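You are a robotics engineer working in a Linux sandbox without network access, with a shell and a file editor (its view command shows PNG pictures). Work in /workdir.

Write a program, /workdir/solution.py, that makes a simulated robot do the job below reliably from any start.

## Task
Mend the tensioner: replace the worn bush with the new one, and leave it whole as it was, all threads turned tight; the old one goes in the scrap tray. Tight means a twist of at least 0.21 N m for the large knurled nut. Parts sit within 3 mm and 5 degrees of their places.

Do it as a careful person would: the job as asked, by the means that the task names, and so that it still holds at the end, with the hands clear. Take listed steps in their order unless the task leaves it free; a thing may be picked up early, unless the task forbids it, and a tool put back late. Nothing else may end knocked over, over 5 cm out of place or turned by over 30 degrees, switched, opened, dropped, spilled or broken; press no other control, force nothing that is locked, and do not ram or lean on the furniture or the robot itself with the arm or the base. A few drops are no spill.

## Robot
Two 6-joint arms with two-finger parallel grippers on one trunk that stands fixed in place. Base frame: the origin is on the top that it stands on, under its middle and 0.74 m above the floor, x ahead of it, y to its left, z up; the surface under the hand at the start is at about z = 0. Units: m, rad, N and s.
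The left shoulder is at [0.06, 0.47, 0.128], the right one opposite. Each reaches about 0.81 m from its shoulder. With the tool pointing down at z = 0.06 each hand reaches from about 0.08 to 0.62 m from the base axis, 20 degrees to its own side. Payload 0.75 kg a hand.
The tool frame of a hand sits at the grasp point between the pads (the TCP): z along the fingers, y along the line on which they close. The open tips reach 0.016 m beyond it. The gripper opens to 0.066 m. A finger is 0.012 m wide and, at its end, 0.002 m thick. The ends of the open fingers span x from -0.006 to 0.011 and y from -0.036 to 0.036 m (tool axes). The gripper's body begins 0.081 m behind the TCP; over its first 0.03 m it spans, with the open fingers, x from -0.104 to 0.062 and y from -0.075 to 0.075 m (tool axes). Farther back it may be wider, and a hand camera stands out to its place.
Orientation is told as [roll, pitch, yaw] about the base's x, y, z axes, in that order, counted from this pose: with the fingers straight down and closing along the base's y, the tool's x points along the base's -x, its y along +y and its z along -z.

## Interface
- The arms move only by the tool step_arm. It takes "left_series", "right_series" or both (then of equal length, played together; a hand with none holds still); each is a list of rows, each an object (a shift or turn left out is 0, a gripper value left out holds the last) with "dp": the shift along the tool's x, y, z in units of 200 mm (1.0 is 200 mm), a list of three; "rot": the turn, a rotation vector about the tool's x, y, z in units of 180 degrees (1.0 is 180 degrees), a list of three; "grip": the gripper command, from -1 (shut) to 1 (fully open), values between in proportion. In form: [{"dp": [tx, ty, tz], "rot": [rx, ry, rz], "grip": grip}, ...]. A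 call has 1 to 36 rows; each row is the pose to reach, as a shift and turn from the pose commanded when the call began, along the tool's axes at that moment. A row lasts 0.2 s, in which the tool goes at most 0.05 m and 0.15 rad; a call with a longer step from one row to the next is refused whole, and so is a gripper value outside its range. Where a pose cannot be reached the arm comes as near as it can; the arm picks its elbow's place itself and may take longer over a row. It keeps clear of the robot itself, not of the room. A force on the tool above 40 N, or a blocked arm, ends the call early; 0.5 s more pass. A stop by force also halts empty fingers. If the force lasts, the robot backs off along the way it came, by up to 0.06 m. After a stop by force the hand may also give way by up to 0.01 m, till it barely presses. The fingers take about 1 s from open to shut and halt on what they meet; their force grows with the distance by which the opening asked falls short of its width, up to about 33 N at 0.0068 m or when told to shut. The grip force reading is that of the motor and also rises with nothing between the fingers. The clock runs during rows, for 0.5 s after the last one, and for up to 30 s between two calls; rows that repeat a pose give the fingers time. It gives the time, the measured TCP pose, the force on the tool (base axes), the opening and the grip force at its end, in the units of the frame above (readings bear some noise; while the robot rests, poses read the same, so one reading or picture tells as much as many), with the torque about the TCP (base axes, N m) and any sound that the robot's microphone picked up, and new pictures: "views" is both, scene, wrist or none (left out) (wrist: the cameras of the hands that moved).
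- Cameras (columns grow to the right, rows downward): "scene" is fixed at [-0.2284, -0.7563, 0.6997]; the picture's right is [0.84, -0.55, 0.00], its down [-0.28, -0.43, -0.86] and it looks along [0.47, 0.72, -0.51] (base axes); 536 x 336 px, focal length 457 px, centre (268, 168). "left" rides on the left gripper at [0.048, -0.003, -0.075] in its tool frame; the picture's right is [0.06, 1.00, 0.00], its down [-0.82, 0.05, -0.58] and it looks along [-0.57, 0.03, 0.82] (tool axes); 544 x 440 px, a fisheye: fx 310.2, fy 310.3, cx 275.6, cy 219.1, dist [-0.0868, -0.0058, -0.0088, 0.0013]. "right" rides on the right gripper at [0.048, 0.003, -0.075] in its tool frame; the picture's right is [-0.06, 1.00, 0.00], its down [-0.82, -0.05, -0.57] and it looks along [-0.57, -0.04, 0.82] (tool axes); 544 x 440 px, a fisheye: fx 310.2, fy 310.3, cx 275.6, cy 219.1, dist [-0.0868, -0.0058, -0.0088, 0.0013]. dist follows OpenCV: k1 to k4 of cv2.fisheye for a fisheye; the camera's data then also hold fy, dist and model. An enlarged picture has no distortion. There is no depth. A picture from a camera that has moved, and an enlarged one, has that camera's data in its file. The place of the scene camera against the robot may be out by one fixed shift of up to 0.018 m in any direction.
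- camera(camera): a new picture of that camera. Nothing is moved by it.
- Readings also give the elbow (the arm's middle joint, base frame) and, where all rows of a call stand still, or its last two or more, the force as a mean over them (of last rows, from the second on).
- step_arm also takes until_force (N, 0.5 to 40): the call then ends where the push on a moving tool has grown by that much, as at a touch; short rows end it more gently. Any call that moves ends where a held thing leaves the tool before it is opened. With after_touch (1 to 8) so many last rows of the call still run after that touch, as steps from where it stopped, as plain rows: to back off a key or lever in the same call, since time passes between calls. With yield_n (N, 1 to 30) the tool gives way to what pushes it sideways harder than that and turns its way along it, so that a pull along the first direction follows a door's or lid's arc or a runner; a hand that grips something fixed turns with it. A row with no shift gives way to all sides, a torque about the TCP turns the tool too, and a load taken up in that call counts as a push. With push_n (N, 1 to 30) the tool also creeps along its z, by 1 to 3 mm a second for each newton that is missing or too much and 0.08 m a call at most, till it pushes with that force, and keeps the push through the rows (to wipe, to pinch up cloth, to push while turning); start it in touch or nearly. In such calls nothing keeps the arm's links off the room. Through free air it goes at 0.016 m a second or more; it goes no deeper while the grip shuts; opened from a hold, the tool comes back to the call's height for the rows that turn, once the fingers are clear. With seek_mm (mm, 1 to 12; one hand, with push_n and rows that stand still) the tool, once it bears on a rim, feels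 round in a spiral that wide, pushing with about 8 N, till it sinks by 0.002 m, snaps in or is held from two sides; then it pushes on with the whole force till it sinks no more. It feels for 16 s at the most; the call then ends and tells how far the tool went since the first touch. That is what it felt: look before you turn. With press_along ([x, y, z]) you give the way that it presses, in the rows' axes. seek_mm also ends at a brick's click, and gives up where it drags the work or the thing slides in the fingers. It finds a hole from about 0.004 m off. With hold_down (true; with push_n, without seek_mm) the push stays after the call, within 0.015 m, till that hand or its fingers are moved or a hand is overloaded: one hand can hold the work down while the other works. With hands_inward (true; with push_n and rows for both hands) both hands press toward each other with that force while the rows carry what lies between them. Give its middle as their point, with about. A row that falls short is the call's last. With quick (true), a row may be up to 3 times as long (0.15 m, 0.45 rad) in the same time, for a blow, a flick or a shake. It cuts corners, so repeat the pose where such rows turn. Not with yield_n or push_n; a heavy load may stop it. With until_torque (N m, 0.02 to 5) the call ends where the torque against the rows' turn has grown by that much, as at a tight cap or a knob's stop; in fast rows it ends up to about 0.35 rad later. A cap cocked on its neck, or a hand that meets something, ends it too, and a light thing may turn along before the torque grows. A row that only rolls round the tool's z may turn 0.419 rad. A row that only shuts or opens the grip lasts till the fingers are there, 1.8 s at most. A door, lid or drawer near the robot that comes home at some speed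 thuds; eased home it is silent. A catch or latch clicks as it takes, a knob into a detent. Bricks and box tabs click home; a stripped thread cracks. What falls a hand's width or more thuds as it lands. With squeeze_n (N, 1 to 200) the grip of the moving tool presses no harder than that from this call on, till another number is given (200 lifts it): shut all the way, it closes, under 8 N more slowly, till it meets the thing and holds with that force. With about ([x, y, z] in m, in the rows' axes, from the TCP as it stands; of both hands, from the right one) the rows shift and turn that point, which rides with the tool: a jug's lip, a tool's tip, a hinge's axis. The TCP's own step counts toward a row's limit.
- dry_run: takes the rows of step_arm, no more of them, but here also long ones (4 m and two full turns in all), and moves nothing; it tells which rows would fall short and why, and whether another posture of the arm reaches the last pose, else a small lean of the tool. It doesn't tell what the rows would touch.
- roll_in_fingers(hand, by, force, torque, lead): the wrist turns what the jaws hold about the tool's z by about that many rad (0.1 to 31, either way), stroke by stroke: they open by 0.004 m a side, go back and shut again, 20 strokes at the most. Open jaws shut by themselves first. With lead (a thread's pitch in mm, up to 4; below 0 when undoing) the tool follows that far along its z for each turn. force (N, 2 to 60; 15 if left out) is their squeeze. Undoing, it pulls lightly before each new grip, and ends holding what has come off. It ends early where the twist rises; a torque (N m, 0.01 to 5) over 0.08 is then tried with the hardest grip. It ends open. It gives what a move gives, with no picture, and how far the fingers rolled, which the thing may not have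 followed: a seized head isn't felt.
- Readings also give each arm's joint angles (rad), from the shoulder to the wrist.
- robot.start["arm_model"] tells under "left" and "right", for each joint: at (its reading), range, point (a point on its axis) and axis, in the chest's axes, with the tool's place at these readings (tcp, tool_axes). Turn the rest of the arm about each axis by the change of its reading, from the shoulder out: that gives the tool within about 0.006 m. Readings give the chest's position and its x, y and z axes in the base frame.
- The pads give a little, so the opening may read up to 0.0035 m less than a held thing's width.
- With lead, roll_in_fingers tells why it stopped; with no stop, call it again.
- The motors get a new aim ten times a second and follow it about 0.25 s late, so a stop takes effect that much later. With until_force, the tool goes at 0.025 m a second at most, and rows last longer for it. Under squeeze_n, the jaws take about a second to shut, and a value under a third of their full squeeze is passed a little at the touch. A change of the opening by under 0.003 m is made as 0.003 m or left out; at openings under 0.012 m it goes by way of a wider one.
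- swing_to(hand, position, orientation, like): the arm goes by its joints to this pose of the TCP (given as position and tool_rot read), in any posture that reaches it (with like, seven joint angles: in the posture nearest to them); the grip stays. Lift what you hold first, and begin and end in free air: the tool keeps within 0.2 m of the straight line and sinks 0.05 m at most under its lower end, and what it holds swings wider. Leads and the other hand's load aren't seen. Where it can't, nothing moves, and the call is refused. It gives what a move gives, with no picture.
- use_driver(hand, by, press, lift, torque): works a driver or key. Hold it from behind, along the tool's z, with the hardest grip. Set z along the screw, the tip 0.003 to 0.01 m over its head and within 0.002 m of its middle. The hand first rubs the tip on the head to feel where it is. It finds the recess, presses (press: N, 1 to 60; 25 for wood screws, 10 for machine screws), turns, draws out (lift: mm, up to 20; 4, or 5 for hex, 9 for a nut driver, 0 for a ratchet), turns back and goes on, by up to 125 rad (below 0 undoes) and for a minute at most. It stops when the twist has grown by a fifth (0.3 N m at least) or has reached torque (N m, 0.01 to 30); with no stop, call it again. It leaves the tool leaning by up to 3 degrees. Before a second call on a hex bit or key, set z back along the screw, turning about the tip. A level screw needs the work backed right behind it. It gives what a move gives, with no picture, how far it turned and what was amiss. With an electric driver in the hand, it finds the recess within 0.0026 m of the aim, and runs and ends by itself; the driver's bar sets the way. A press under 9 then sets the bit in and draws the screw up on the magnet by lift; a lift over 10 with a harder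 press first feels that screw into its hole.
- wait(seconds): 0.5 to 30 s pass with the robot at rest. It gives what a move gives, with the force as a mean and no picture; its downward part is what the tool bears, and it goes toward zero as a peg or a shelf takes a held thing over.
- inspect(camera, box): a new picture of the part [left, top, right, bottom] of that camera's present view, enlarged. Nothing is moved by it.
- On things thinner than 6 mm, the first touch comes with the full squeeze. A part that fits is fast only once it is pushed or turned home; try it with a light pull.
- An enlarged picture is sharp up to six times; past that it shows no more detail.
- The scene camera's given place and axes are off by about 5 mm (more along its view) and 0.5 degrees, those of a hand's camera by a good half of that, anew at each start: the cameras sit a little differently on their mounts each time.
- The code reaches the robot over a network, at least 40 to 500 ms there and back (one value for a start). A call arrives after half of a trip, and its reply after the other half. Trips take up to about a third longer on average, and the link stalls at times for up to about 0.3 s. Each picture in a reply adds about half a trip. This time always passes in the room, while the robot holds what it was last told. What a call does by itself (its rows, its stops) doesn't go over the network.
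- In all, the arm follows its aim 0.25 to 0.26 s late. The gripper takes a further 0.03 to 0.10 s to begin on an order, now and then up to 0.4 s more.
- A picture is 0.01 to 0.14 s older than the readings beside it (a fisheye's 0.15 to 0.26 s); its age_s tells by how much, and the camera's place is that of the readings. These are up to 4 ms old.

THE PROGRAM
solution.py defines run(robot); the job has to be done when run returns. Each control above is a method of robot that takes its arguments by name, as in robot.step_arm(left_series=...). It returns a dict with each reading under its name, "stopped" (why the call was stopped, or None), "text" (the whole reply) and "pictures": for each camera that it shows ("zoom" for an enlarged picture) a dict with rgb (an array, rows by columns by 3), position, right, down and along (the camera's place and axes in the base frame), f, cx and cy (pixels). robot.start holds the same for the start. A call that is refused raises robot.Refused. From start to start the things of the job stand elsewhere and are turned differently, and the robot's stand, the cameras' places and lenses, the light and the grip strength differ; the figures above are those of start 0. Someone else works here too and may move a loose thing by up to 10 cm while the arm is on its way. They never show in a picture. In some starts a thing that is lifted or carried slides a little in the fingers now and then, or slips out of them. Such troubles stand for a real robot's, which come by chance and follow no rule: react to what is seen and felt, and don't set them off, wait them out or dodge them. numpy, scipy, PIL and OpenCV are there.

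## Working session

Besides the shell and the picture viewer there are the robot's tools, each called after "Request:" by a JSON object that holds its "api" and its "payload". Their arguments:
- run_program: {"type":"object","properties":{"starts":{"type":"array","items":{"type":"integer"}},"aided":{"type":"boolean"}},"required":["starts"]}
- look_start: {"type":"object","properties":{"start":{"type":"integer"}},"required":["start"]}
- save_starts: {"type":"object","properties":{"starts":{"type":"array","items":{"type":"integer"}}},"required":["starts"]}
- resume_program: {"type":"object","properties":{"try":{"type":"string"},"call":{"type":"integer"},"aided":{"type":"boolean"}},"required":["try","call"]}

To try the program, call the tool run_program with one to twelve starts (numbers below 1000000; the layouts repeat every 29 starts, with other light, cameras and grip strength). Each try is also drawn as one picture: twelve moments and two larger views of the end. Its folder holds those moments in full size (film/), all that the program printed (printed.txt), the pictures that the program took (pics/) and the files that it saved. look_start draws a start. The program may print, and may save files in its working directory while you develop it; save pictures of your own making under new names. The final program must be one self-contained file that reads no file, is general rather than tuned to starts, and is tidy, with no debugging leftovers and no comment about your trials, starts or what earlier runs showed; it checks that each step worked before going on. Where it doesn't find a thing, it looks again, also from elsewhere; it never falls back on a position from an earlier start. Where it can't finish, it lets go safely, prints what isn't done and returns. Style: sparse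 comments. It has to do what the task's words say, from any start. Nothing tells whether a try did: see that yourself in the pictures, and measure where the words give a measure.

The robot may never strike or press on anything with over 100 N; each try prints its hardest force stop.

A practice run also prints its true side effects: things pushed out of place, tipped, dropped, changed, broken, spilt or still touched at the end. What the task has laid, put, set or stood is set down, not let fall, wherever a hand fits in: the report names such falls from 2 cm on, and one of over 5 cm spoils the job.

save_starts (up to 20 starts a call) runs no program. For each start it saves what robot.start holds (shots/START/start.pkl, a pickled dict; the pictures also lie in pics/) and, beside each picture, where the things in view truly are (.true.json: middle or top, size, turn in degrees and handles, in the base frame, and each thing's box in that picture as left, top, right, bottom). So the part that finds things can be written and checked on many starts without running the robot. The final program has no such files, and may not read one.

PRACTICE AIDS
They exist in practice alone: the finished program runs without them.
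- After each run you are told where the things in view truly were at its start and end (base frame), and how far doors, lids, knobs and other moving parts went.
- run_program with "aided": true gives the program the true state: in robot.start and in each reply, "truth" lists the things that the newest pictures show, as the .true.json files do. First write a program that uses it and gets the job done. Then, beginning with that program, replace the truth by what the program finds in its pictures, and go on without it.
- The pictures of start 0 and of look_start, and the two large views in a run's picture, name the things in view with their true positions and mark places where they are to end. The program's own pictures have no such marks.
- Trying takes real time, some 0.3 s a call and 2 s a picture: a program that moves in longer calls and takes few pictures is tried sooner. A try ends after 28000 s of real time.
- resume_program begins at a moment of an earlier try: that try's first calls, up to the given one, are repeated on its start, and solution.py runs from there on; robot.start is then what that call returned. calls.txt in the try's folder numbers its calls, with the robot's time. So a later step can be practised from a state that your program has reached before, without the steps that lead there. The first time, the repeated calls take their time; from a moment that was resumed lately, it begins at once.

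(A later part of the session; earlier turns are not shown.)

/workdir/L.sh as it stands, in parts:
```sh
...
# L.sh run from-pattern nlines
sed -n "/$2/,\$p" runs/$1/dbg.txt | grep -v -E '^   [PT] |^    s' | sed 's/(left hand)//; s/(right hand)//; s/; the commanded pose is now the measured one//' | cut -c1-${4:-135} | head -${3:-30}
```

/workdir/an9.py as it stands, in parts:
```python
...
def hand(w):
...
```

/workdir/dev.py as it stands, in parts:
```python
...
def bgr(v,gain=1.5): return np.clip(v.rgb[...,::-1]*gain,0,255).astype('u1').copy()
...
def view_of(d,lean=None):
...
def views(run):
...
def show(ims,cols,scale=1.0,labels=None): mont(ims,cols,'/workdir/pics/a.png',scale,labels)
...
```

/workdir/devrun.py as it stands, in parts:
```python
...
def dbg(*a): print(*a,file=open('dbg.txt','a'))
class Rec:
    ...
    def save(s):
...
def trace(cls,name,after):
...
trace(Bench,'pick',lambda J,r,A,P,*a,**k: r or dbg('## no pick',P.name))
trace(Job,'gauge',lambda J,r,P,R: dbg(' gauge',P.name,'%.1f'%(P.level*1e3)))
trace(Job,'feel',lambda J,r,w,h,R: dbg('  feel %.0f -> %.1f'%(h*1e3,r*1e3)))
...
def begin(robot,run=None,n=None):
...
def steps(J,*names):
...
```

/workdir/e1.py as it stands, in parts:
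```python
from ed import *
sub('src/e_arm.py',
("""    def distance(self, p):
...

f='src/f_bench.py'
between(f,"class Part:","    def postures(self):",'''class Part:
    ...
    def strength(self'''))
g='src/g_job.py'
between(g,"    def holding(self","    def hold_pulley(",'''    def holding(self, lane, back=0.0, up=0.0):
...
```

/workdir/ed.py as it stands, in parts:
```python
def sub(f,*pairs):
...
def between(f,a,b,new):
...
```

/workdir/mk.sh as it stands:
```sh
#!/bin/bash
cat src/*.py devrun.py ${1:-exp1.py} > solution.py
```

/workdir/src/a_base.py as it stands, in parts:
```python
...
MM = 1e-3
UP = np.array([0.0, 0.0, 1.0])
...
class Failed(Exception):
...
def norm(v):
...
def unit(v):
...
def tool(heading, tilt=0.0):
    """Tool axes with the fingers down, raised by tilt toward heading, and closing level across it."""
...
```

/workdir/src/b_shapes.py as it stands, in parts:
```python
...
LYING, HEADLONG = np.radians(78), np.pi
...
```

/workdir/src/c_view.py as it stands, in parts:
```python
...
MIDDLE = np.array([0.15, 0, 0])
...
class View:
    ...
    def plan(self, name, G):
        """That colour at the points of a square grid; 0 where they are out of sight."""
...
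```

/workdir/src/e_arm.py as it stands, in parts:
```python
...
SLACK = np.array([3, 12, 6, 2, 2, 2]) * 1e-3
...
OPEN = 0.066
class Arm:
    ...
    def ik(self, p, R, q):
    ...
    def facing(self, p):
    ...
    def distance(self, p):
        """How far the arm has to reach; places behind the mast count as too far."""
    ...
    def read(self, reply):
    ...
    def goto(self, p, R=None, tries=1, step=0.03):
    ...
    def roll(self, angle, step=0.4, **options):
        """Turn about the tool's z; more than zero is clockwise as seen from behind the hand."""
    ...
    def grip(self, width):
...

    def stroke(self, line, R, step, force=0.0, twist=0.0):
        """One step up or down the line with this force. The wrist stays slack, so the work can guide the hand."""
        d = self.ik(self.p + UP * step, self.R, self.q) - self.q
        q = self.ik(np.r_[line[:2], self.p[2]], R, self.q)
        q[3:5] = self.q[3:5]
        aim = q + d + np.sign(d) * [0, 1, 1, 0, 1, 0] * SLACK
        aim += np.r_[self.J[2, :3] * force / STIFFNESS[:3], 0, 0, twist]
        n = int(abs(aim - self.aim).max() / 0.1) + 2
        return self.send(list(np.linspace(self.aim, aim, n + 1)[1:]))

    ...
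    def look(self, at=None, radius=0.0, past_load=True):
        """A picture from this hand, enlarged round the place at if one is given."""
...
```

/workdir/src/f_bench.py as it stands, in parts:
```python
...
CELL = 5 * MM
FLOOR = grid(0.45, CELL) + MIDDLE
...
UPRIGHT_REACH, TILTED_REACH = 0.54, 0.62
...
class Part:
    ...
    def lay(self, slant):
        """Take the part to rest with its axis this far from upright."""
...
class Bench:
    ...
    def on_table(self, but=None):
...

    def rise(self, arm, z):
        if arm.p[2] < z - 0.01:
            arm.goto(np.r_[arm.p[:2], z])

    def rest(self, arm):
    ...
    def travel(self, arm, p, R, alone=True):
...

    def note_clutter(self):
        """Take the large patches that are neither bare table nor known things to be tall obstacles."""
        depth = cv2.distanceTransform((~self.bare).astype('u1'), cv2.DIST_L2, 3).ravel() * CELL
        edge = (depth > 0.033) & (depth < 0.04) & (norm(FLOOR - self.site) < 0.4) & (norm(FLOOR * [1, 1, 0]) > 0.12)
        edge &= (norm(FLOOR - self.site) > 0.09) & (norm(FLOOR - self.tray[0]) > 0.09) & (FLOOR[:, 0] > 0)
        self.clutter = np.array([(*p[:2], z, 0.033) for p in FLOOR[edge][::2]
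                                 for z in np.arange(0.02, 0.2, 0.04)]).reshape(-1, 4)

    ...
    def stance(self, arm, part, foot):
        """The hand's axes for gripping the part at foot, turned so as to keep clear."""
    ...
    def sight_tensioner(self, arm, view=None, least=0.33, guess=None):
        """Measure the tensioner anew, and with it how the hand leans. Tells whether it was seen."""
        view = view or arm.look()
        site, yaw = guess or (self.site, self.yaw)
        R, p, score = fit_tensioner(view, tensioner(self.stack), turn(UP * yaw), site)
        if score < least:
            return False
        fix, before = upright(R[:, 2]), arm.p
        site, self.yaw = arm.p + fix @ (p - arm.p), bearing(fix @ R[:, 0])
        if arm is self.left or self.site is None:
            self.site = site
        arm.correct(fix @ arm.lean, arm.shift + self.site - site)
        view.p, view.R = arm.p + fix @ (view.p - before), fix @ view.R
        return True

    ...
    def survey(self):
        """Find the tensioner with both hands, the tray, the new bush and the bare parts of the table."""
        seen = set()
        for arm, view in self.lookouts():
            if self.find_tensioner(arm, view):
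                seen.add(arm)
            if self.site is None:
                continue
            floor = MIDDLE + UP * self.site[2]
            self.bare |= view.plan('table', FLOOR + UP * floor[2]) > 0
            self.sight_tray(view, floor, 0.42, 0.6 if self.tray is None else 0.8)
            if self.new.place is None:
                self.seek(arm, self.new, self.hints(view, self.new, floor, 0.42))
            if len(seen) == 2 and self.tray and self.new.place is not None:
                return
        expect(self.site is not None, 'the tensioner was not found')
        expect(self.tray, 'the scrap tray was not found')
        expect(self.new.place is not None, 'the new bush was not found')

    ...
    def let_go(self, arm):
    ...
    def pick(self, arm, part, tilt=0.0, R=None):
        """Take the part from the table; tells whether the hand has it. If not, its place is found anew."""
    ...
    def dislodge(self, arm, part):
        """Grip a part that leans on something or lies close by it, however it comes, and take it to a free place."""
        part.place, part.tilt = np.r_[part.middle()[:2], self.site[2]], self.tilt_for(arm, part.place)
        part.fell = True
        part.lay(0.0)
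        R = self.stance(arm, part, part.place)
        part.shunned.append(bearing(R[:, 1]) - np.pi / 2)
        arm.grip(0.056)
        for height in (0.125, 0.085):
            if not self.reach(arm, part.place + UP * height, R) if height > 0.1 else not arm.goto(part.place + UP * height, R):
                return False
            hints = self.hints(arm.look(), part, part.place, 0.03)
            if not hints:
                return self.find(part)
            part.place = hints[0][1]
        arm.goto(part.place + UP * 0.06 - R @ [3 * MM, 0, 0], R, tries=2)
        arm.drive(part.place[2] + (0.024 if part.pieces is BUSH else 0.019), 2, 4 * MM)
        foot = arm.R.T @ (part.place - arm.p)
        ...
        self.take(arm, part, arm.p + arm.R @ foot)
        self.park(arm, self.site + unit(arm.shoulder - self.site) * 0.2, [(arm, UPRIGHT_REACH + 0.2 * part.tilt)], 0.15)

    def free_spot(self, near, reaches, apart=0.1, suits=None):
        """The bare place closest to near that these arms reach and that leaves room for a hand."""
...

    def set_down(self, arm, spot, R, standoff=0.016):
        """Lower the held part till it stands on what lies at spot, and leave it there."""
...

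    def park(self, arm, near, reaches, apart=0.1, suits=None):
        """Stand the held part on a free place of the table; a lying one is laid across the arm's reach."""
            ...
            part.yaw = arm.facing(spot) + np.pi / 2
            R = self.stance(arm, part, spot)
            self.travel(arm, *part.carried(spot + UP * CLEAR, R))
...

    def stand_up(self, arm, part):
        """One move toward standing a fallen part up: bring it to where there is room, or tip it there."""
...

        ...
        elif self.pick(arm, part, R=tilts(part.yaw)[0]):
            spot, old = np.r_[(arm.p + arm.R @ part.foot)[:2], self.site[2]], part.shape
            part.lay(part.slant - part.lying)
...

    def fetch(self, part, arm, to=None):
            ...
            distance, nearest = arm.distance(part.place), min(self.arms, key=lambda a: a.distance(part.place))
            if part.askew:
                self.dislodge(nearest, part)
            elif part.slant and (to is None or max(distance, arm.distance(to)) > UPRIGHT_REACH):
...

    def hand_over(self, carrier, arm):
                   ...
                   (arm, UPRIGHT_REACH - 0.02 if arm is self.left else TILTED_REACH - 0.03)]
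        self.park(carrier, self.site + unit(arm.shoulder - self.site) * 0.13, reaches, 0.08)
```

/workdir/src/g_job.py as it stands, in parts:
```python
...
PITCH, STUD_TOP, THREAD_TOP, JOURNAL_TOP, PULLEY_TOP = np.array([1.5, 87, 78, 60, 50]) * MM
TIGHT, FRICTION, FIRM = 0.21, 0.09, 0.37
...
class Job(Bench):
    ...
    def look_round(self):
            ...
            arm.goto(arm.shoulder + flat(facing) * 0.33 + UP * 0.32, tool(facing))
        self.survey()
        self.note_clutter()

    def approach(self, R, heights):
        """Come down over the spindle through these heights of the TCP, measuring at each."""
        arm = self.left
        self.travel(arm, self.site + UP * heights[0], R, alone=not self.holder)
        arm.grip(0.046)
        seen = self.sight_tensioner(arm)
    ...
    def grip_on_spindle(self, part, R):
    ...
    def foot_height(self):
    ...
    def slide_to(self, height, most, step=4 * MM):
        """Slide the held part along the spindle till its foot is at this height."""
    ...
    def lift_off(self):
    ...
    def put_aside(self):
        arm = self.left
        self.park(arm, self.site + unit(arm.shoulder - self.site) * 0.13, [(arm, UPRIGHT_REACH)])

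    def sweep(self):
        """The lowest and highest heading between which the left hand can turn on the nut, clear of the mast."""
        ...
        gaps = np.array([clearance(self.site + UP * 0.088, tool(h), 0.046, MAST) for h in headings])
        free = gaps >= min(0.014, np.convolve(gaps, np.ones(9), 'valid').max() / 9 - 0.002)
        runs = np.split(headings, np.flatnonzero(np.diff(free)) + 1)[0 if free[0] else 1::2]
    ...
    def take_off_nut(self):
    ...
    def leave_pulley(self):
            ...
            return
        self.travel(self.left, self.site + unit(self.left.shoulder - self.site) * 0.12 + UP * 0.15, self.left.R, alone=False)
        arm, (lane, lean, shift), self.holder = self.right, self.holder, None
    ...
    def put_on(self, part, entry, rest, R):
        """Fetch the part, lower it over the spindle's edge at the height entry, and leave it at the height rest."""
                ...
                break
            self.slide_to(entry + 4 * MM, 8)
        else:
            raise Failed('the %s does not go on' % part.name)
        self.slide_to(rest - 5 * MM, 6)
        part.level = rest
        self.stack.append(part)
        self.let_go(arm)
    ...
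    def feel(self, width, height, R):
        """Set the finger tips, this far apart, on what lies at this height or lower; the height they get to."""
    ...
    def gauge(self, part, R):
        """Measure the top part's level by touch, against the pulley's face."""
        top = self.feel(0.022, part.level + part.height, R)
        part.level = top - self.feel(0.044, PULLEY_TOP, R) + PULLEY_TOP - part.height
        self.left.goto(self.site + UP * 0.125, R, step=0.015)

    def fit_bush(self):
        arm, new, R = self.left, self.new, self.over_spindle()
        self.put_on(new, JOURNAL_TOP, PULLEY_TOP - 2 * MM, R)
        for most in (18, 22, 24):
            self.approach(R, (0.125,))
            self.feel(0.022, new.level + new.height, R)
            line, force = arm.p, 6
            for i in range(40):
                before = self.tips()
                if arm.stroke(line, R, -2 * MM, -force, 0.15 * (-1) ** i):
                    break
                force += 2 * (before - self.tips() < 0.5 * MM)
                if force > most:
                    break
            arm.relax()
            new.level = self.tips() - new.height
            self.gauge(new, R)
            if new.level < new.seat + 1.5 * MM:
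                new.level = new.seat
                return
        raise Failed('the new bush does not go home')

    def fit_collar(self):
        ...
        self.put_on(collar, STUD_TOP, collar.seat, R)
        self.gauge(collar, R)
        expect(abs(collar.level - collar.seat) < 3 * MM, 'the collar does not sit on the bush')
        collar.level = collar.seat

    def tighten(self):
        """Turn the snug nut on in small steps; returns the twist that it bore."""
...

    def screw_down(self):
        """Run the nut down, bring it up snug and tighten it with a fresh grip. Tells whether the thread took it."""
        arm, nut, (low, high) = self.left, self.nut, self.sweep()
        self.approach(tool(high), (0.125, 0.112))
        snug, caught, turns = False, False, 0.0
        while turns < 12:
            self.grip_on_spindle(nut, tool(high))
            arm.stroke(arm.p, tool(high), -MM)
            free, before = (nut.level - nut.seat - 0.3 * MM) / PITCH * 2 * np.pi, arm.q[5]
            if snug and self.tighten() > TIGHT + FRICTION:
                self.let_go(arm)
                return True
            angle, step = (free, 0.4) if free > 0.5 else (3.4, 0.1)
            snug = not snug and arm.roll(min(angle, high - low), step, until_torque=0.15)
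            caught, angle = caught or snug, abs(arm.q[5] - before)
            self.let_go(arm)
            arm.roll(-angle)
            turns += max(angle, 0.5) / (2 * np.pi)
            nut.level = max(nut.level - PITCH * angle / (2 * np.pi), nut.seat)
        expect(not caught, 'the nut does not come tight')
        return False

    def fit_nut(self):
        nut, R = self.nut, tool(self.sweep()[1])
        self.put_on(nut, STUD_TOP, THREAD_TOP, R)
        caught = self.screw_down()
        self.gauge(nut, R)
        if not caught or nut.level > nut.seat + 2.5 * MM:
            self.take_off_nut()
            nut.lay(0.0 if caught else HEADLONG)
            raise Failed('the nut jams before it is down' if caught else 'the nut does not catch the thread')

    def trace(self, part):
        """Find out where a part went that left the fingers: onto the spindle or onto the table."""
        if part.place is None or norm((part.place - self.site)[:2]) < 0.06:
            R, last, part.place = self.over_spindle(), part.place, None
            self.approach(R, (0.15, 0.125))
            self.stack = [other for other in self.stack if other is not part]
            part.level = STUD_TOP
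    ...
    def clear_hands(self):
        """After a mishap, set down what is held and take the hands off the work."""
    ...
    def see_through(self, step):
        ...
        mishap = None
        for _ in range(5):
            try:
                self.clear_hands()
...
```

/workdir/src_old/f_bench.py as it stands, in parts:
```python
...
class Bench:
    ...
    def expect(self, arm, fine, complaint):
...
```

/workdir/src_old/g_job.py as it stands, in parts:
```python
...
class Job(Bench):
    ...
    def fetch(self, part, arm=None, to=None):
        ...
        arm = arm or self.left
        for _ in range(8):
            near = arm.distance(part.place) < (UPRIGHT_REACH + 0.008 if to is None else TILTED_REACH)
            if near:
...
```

```bash
cd /workdir; cat > e3.py <<'E'
from ed import *
between('src/e_arm.py',"    def stroke(self","        aim += np.r_[self.J[2, :3]",'''    def stroke(self, line, R, step, force=0.0, twist=0.0):
        """One step up or down the line with this force. The wrist pulls only lightly, so the work can guide the hand."""
        d = self.ik(self.p + UP * step, self.R, self.q) - self.q
        aim = self.ik(np.r_[line[:2], self.p[2]], R, self.q) + d
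        d[3:5] = np.clip(aim - self.q, -abs(d) - 0.001, abs(d) + 0.001)[3:5]
        aim[3:5] = (self.q + d)[3:5]
        aim += np.sign(d) * [0, 1, 1, 0, 1, 0] * SLACK
''')
f='src/f_bench.py'
sub(f,("        if score < least:\n            return False\n        fix,","        if score < least or norm(p - site) > 0.05:\n            return False\n        fix,"),
("""    def rise(self""",'''    def toward(self, arm, distance):
        return self.site + unit(arm.shoulder - self.site * [1, 1, 0]) * distance

    def rise(self'''),
("self.site + unit(arm.shoulder - self.site) * 0.2,","self.toward(arm, 0.2),"),
("self.site + unit(arm.shoulder - self.site) * 0.13,","self.toward(arm, 0.13),"),
("            self.bare |= view.plan('table', FLOOR + UP * floor[2]) > 0\n","            self.note_bare(view)\n"),
("    def note_clutter(self):",'''    def note_bare(self, view):
        self.bare |= view.plan('table', FLOOR + UP * self.site[2]) > 0

    def note_clutter(self):'''))
between(f,"    def free_spot(self","    def set_down(",'''    def free_spots(self, near, reaches, apart):
        """Bare places that these arms reach and that leave room for a hand, the closest to near first."""
        room = cv2.distanceTransform(self.bare.astype('u1'), cv2.DIST_L2, 3).ravel() * CELL
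        taken = [(np.zeros(3), 0.125), (self.site, apart), (self.tray[0], 0.1)] + [(p.place, 0.07) for p in self.on_table()]
        gaps = [room - 0.04, FLOOR[:, 0] + 0.02] + [norm((FLOOR - p)[:, :2]) - r for p, r in taken]
        gaps += [reach - arm.distance(FLOOR) for arm, reach in reaches] + [arm.distance(FLOOR) - 0.22 for arm in self.arms]
        gap = np.min(gaps, 0)
        expect(gap.max() > -0.01, 'no free place on the table')
        order = np.argsort(norm(FLOOR - near) - 20 * np.minimum(gap, 0) - 2 * np.minimum(gap, 0.015))
        return FLOOR[order[gap[order] > -0.01]] + UP * self.site[2]

''')
between(f,"    def park(self","            R = self.stance(arm, part, spot)",'''    def park(self, arm, near, reaches, apart=0.1, to_tip=False):
        """Stand the held part on a free place of the table."""
        part = arm.held
        for _ in range(4):
            spots = self.free_spots(near, reaches, apart)
            spot = max(spots[::13], key=lambda p: self.tipping(arm, part, p)[0]) if to_tip else spots[0]
            part.yaw = self.tipping(arm, part, spot)[1]
''')
between(f,"    def stand_up(self","            spot, old = np.r_",'''    def tipping(self, arm, part, spot):
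        """The room that the hand has for tipping the part at spot, and the yaw across the arm that gives it."""
        yaws = arm.facing(spot) + np.pi / 2 + np.array([0, -0.4, 0.4])
        stances = [tool(yaw + way, side * part.lying / 2) for yaw in yaws for way in (0, np.pi) for side in (-1, 1)]
        room = np.minimum(self.room(part, spot, *stances).reshape(3, 4).min(1), 0.025)
        return room.max(), yaws[room.argmax()]

    def stand_up(self, arm, part):
        """Tip a fallen part a quarter turn toward standing, after taking it to where there is room for that."""
        room, yaw = self.tipping(arm, part, part.place)
        aligned = part.slant == HEADLONG or abs(np.sin(part.yaw - yaw)) < 0.25
        if part.shunned or room < 0.015 or not aligned or not 0.2 < arm.distance(part.place) < 0.46:
            if not self.pick(arm, part):
                return
            self.park(arm, arm.shoulder + unit(MIDDLE - arm.shoulder) * 0.3, [(arm, 0.44)], to_tip=True)
        if part.slant == HEADLONG:
            part.yaw = self.tipping(arm, part, part.place)[1]
        if part.slant and self.pick(arm, part, R=tool(part.yaw, -part.lying / 2)):
''')
sub(f,("            if part.askew:\n","            if part.askew or part.slant and nearest.distance(part.place) > UPRIGHT_REACH:\n"))
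g='src/g_job.py'
sub(g,("        self.survey()\n","        self.survey()\n        for arm in self.arms:\n            self.rest(arm)\n            self.note_bare(arm.look())\n"),
("        self.travel(arm, self.site + UP * heights[0], R, alone=not self.holder)\n",
 "        if self.holder:\n            self.travel(arm, self.toward(arm, 0.12) + UP * heights[0], R, alone=False)\n        self.travel(arm, self.site + UP * heights[0], R, alone=not self.holder)\n"),
("self.park(arm, self.site + unit(arm.shoulder - self.site) * 0.13,","self.park(arm, self.toward(arm, 0.13),"),
("self.site + unit(self.left.shoulder - self.site) * 0.12 + UP","self.toward(self.left, 0.12) + UP"),
("free = gaps >= min(0.014,","free = gaps >= min(0.007,"),
("""            self.slide_to(entry + 4 * MM, 8)
""","""            self.slide_to(entry + 4 * MM, 8)
            expect(part.axes[2, 2] < -np.cos(0.12), 'the %s has turned in the fingers' % part.name)
"""),
("""        self.slide_to(rest - 5 * MM, 6)
        part.level = rest
""","""        part.level = rest - 5 * MM * self.slide_to(rest - 5 * MM, 6)
"""),
("""        part.level = top - self.feel(0.044, PULLEY_TOP, R) + PULLEY_TOP - part.height
        self.left.goto(self.site + UP * 0.125, R, step=0.015)
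""","""        part.level = top - self.feel(0.044, PULLEY_TOP, R) + PULLEY_TOP - part.height
        self.left.goto(self.site + UP * 0.125, R, step=0.015)

    def seated(self, part, R, leeway):
        \"\"\"Tells whether the top part is on its seat; a doubtful measure is taken again.\"\"\"
        for _ in range(2):
            self.gauge(part, R)
            if -3 * MM < part.level - part.seat < leeway:
                part.level = part.seat
                return True
            part.level = max(part.level, part.seat)
            self.sight_tensioner(self.left)
        return False
"""),
("""            self.gauge(new, R)
            if new.level < new.seat + 1.5 * MM:
                new.level = new.seat
                return
""","""            if self.seated(new, R, 1.5 * MM):
                return
"""),
("""                if force > most:
                    break
""","""                if force > most or norm((arm.p - line)[:2]) > 6 * MM:
                    break
"""),
("""        self.gauge(collar, R)
        expect(abs(collar.level - collar.seat) < 3 * MM, 'the collar does not sit on the bush')
        collar.level = collar.seat
""","""        expect(self.seated(collar, R, 2.5 * MM), 'the collar does not sit on the bush')
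"""),
("for _ in range(5):\n            try","for _ in range(8):\n            try"))
between(g,"    def screw_down(self","    def trace(self",'''    def screw_down(self):
        """Run the nut down fast, bring it up snug slowly, and tighten it with a fresh grip."""
        arm, nut, (low, high) = self.left, self.nut, self.sweep()
        snug, turns = False, 0.0
        while turns < 12:
            self.grip_on_spindle(nut, tool(high))
            arm.stroke(arm.p, tool(high), -MM)
            free, before = (nut.level - nut.seat - 0.3 * MM) / PITCH * 2 * np.pi, arm.q[5]
            if snug and self.tighten() > TIGHT + FRICTION:
                return self.let_go(arm)
            angle, step = (free, 0.4) if free > 0.5 else (3.4, 0.1)
            snug = not snug and arm.roll(min(angle, high - low), step, until_torque=0.15)
            angle = abs(arm.q[5] - before)
            self.let_go(arm)
            arm.roll(-angle)
            turns += max(angle, 0.5) / (2 * np.pi)
            nut.level = max(nut.level - PITCH * angle / (2 * np.pi), nut.seat)
        raise Failed('the nut does not come tight')

    def fit_nut(self):
        arm, nut, R = self.left, self.nut, tool(self.sweep()[1])
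        self.put_on(nut, STUD_TOP, THREAD_TOP, R)
        self.approach(R, (0.125, 0.112))
        if nut.level < THREAD_TOP - 4 * MM:
            # a nut that sits this low and lifts freely has missed the thread: turn it over
            self.grip_on_spindle(nut, R)
            if self.slide_to(self.foot_height() + 9 * MM, 6):
                self.lift_off()
                self.put_aside()
                nut.lay(nut.slant or HEADLONG)
                raise Failed('the nut misses the thread')
            self.let_go(arm)
        self.screw_down()
        if not self.seated(nut, R, 2.8 * MM):
            self.take_off_nut()
            raise Failed('the nut jams before it is down')

''')
sub('devrun.py',("trace(Job,'gauge'","trace(Bench,'park',lambda J,r,A,*a,**k: k.get('to_tip') and dbg(' parked to tip'))\ntrace(Job,'gauge'"))
E
python3 e3.py; cat > exp1.py <<'E'
import traceback
def run(robot):
  J=begin(robot,'038_start1006',79)
  try:
    J.clear_hands(); J.left.grip(OPEN); J.rest(J.left); J.note_bare(J.left.look()); J.note_clutter()
    steps(J,'fit_nut')
  except Exception as e: dbg(traceback.format_exc()); print(repr(e))
  finally: RB.save()
E
./mk.sh; python3 -c "import solution"
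```

```text
(no output)
```

Request:
{"api": "resume_program", "payload": {"try": "038_start1006", "call": 79}}

```text
start 1006: the program ran to its end; ended at 526 s after 279 calls; force stops 0; side effects: none; picture: runs/044_start1006/film.png
truly, at the start (base frame, m): jockey pulley middle [0.16, 0.09, 0.037], turned -90.0 degrees; new bush middle [0.275, 0.074, 0.017], turned 26.0 degrees; steel end collar middle [0.16, 0.09, 0.065], turned -90.0 degrees; large knurled nut middle [0.16, 0.09, 0.077], turned -90.0 degrees; worn bush middle [0.16, 0.09, 0.043], turned -90.0 degrees; scrap tray top [0.168, -0.119, 0.004], turned -93.0 degrees; leaflet middle [0.426, 0.08, 0.133], turned -86.0 degrees; scrap tray middle [0.168, -0.119, 0.015], turned -93.0 degrees; axle grease tin middle [0.55, 0.56, 0.035], turned -5.0 degrees
truly, at the end (base frame, m): jockey pulley middle [0.16, 0.09, 0.037], turned -90.0 degrees; new bush middle [0.275, 0.074, 0.017], turned 26.0 degrees; steel end collar middle [0.16, 0.09, 0.065], turned -90.0 degrees; large knurled nut middle [0.16, 0.09, 0.077], turned -33.0 degrees; worn bush middle [0.16, 0.09, 0.043], turned -90.0 degrees; scrap tray top [0.168, -0.119, 0.004], turned -93.0 degrees; scrap tray middle [0.168, -0.119, 0.015], turned -93.0 degrees; leaflet middle [0.426, 0.08, 0.133], turned -86.0 degrees
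# 71 the nut misses the thread
# 141 the nut slipped out of the fingers
```

```bash
cd /workdir; grep -E '^(=====|##|STOP|REACH| gauge| set| close|  held| parked|  sight| roll[0-9]|  feel)' runs/044_start1006/dbg.txt | sed 's/(left hand)//; s/(right hand)//; s/; the commanded pose is now the measured one//' | cut -c1-112 | sed -n '5,80p'
```

```text
 close nut True l #13 t158 p[ 80.4 221.2  17.7] w31.0 F[ 0.3 -0.7  5.7] T[-0.1  -0.19 -0.03]
  held [ 0.6  0.  17.3] [-0.31 -0.21 -0.  ] []
  held [ 0.35  0.21 17.24] [-0.31 -0.12 -0.  ] []
  held [ 0.3   0.25 17.21] [-0.34 -0.11 -0.  ] []
 close nut True l #46 t196 p[163.7  92.1  89.8] w31.0 F[-0.9  1.8 -1.1] T[-0.24 -0.14 -0.04]
  held [-0.78  0.08 19.69] [-0.2   1.07 -0.  ] []
  held [-0.49  0.01 20.16] [-0.2   1.38 -0.  ] []
 set [ 0.13  0.22 -0.  ] l #70 t226 p[128.8 218.8  66. ] w48.0 F[ 0.2 -0.9 -5.8] T[-0.27 -0.13 -0.03]
  sight v14 nut True [129.11 219.59  -0.01] [ 0.57 -1.04  1.04]  0.53
## FAILED 71 the nut misses the thread
  sight v15 nut True [129.68 218.55  -1.98] [ 1.52 -0.52  2.5 ]  0.71
  sight v16 nut True [131.2  218.03   0.52] [-1.27  0.34  0.41]  0.52
  sight v17 nut True [129.93 218.37   0.93] [-0.71  0.78 -0.14]  0.56
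 close nut True l #82 t238 p[128.5 219.6  20.9] w31.0 F[ 0.  -2.5  7. ] T[0.2  0.23 0.06]
  held [-0.06 -0.09 20.41] [ 0.1  -0.29 -0.  ] []
  held [-0.12 -0.09 20.54] [ 0.07 -0.14 -0.  ] []
 set [ 0.09  0.22 -0.  ] l #97 t256 p[ 91.3 222.7  64.8] w48.0 F[ 0.1 -0.9 -6. ] T[-0.26  0.    0.01]
  sight v21 nut True [ 90.76 224.68  -0.73] [ 0.67 -1.1   1.86]  0.52
 parked to tip
  sight v22 nut True [ 91.43 223.59  -1.98] [-5.67  4.49  1.62]  0.70
  sight v23 nut True [ 85.76 228.08  -0.37] [ 0.25 -0.21  0.44]  0.68
  sight v24 nut True [ 86.02 227.87   0.07] [-0.26 -0.22  0.11]  0.63
 close nut True l #109 t270 p[ 93.9 229.1  16. ] w31.0 F[ 4.8 -2.9  4. ] T[ 0.14  0.25 -0.19]
  held [-5.17  0.07 16.49] [  0.37 -44.34   0.16] []
  held [10.84  0.08 22.88] [ 0.15 45.21  0.39] []
 set [ 0.09  0.23 -0.  ] l #127 t293 p[ 79.5 225.5  74.4] w48.0 F[ 0.4  0.6 -5.8] T[-0.12  0.17 -0.1 ]
## stand_up nut [ 88.33 227.7    4.05] 90.0 7
  sight v27 nut False [ 88.33 227.7   -1.98]  slant 90 yaw 7 0.25
  sight v29 nut True [ 81.93 239.3   -1.98] [0.78 0.65 1.34] slant 90 yaw 7 0.70
  sight v30 nut True [ 82.71 239.95  -0.64] [-0.3   0.19  0.59] slant 90 yaw 6 0.69
  sight v31 nut True [ 82.41 240.14  -0.05] [ 0.28 -0.21  0.37] slant 90 yaw 6 0.65
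 close nut True l #140 t310 p[ 91.4 240.4  26.2] w31.0 F[ 3.9 -4.3  0.4] T[ 0.11  0.17 -0.18]
## FAILED 141 the nut slipped out of the fingers
STOP 142 stopped in row 1 : the held thing left the tool
  sight v33 nut True [ 54.08 227.84  -1.98] [0.88 5.   3.22] slant 0 yaw 6 0.68
## found nut [ 54.96 232.85   1.23] 0.0 
  sight v34 nut True [ 54.96 232.85  -1.98] [-1.09  1.38  2.16] slant 0 yaw 6 0.64
  sight v35 nut True [ 53.87 234.22   0.18] [-1.7   2.4   0.35] slant 0 yaw 6 0.51
  sight v36 nut True [ 52.17 236.62   0.52] [-0.41  1.01 -0.08] slant 0 yaw 6 0.53
 close nut True l #158 t333 p[ 51.4 237.8  17.7] w31.0 F[0.  2.2 6.5] T[-0.18 -0.02  0.03]
  held [ 0.36  0.   17.36] [-0.13 -1.12  0.  ] []
  held [ 0.11  0.09 17.24] [-0.14 -0.91  0.  ] []
  held [-0.03  0.1  17.24] [-0.17 -1.05  0.  ] []
 close nut True l #189 t369 p[164.6  95.   93.1] w31.0 F[-0.6  3.5  0.5] T[-0.31 -0.01 -0.01]
 roll5.40 False l #191 t374 p[163.2  94.2  91.6] w31.0 F[-0.2 -2.4  1.5] T[-0.36 -0.06 -0.01] lag-3
 close nut True l #197 t384 p[164.8  94.9  94.6] w31.0 F[-0.4 -2.8 -0.3] T[ 0.25  0.1  -0.02]
 roll5.40 False l #199 t390 p[163.3  94.3  93.4] w31.0 F[-0.6 -0.9  5.6] T[0.04 0.34 0.08] lag-10
 close nut True l #206 t401 p[164.7  93.9  92.1] w30.7 F[ 1.4 -3.8  5.9] T[ 0.28 -0.18 -0.01]
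 roll5.40 False l #208 t406 p[163.9  93.8  90.5] w30.7 F[ 0.5 -0.7  6.5] T[0.08 0.2  0.07] lag-9
 close nut True l #215 t417 p[164.9  95.   90. ] w31.0 F[-0.9  3.3  3.3] T[ 0.05  0.   -0.02]
 roll5.40 False l #217 t422 p[163.1  94.1  88.5] w31.0 F[ 0.3 -4.4  6.9] T[0.01 0.2  0.05] lag-7
 close nut True l #223 t431 p[164.5  94.1  90.4] w31.0 F[ 0.3 -2.3 -2. ] T[0.11 0.06 0.03]
 roll5.40 False l #225 t436 p[163.6  93.5  89. ] w31.0 F[-0.6  1.5  4.8] T[-0.25  0.16  0.05] lag-7
 close nut True l #230 t445 p[164.7  94.6  88.5] w31.0 F[ 2.  -8.7  0.3] T[0.25 0.34 0.04]
 roll5.29 False l #232 t451 p[163.2  93.7  87.3] w31.0 F[-0.3 -1.2  8.3] T[0.04 0.21 0.06] lag-9
 close nut True l #237 t459 p[164.8  95.4  87. ] w31.0 F[ 1.5 -7.7 -0.2] T[ 0.3  -0.16 -0.01]
 roll3.40 False l #239 t470 p[163.2  90.9  85.6] w31.0 F[ 0.2 -4.3  0. ] T[-0.31  0.15  0.04] lag-3
 close nut True l #245 t479 p[164.4  94.5  87.6] w31.0 F[ 1.3 -2.8 -2.6] T[0.14 0.09 0.08]
STOP 247 stopped in row 24 : the torque grew by the amount asked
 roll3.40 stopped in row 24 : the torque grew by the amount asked l #247 t487 p[165.1  92.3  86.8] w31.0 F[0.  0
 close nut True l #253 t495 p[164.8  95.   86.6] w31.0 F[ 0.7 -5.8 -0.3] T[ 0.25 -0.2   0.  ]
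 roll0.04 False l #255 t497 p[164.8  94.9  86.4] w31.0 F[ 0.8 -3.8  8.7] T[0.35 0.15 0.3 ] lag-37
 roll0.04 False l #256 t498 p[164.7  94.7  86.4] w31.0 F[ 0.1 -4.6  7. ] T[0.32 0.14 0.33] lag-38
 roll0.04 False l #257 t500 p[164.5  94.5  86.5] w31.0 F[-0.6 -1.7  6. ] T[0.25 0.26 0.43] lag-50
 roll0.04 False l #258 t501 p[164.7  95.   86.5] w31.0 F[-1.8  3.4 -0.4] T[-0.29  0.07  0.39] lag-43
## twist 0.39
  feel 84 -> 83.4
  feel 50 -> 50.0
 gauge nut 69.3
===== end call 279 t 526.4
```

```bash
cd /workdir; cat > t12.py <<'E'
from dev import *
import re
V=views('044_start1006'); ims=[];lab=[]
for i in (15,17,24,29,31,34,36):
    v=view_of(V[i]); ims.append(cv2.resize(bgr(v,2.2),(300,300),interpolation=cv2.INTER_AREA)); lab.append('nut %d'%i)
for r in ('043_start2035','038_start1010','038_start1007','038_start1009','038_start1004'):
    t=open(f'runs/{r}/dbg.txt').read(); W=views(r); m=re.findall(r'sight v(\d+) collar True',t)
    if m: ims.append(cv2.resize(bgr(view_of(W[int(m[-1])]),1.3),(300,300),interpolation=cv2.INTER_AREA)); lab.append(r[9:]+(' dropped' if 'DROP collar' in t else ''))
show(ims,4,1.0,lab)
E
python3 t12.py
```

```text
(no output)
```

View /workdir/pics/a.png

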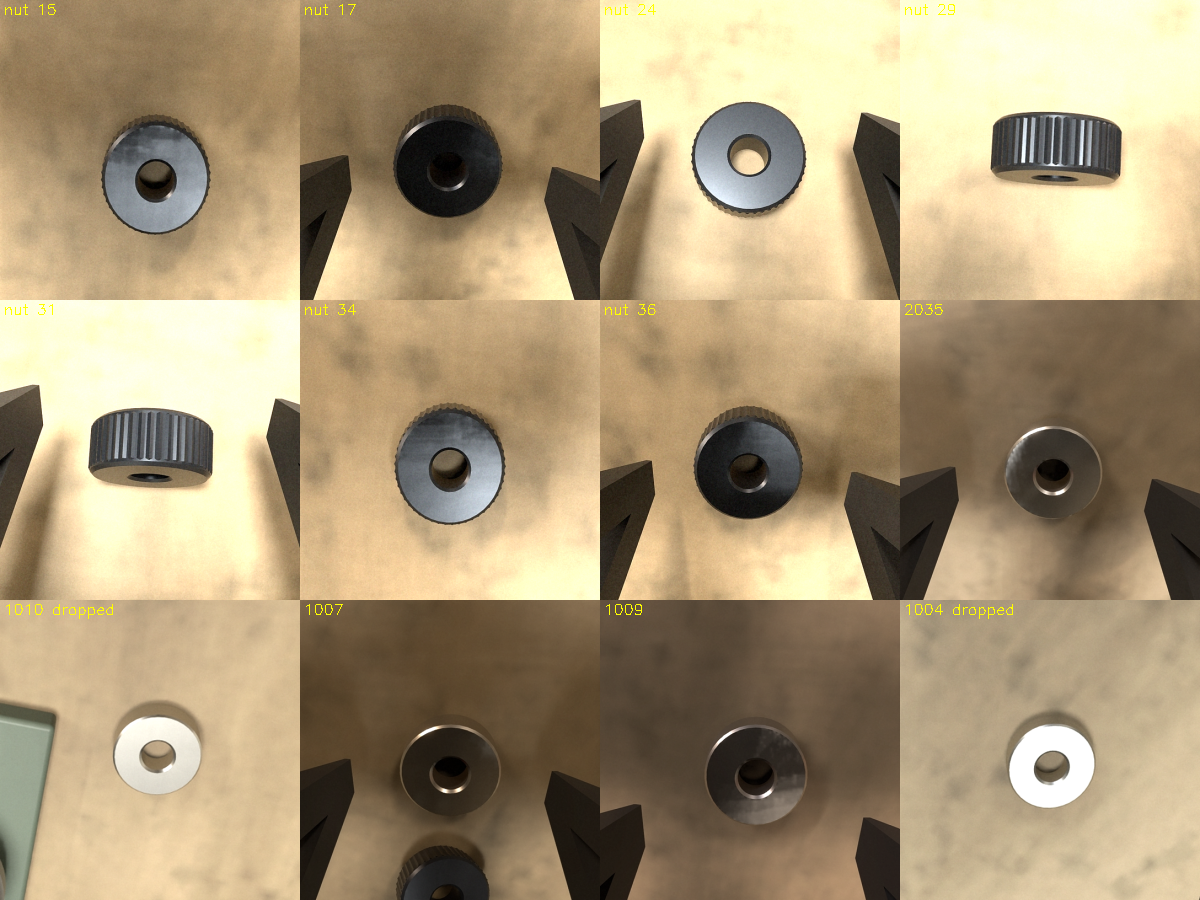

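```bash
cd /workdir && ls && wc -l src/*.py && cat mk.sh && cat src/a_base.py
```

```text
L.sh
an1.py
an10.py
an11.py
an12.py
an2.py
an3.py
an4.py
an5.py
an6.py
an7.py
an8.py
an9.py
armlib.py
dev.py
devlib.py
devrun.py
e1.py
e2.py
e3.py
ed.py
exp.py
exp1.py
exp_drop.py
exp_full.py
explib.py
geo0.py
kin.py
mk.sh
mont.py
off.py
ov.py
pics
plot.py
poses.pkl
runs
shots
side.pkl
solution.py
src
src_ctx5
src_ctx6
src_old
start0
t1.py
t10.py
t11.py
t12.py
t13.py
t14.py
t15.py
t16.py
t2.py
t3.py
t4.py
t5.py
t6.py
t7.py
t8.py
t9.py
tfit.py
tru.py
vis.py
   71 src/a_base.py
   84 src/b_shapes.py
  228 src/c_view.py
   57 src/d_hand.py
  211 src/e_arm.py
  441 src/f_bench.py
  418 src/g_job.py
 1510 total
#!/bin/bash
cat src/*.py devrun.py ${1:-exp1.py} > solution.py
"""Replace the tensioner's worn bush with the new one and put the worn one in the scrap tray."""
from contextlib import suppress

import cv2
import numpy as np
from scipy.spatial import KDTree
from scipy.spatial.transform import Rotation

MM = 1e-3
UP = np.array([0.0, 0.0, 1.0])
EYE = np.eye(3)


class Failed(Exception):
    pass


def expect(fine, complaint):
    if not fine:
        raise Failed(complaint)


def turn(w):
    return Rotation.from_rotvec(w).as_matrix()


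def turn_of(R):
    return Rotation.from_matrix(R).as_rotvec()


def ortho(M):
    u, _, v = np.linalg.svd(M)
    return u @ v


def norm(v):
    return np.linalg.norm(v, axis=-1)


def unit(v):
    return v / (norm(v)[..., None] + 1e-12)


def flat(angle):
    return np.array([np.cos(angle), np.sin(angle), 0.0])


def bearing(v):
    return np.arctan2(v[1], v[0])


def wrap(angle):
    return (angle + np.pi) % (2 * np.pi) - np.pi


def grid(span, step, heights=(0,)):
    g = np.arange(-span, span + step / 2, step)
    return np.stack(np.meshgrid(g, g, heights), -1).reshape(-1, 3)


def upright(axis):
    """The least turn that stands this axis up."""
    w = np.cross(axis, UP)
    return turn(unit(w) * np.arctan2(norm(w), axis[2]))


def tool(heading, tilt=0.0):
    """Tool axes with the fingers down, raised by tilt toward heading, and closing level across it."""
    return turn(UP * heading) @ turn([0, -tilt, 0]) @ np.diag([-1.0, 1.0, -1.0])
```

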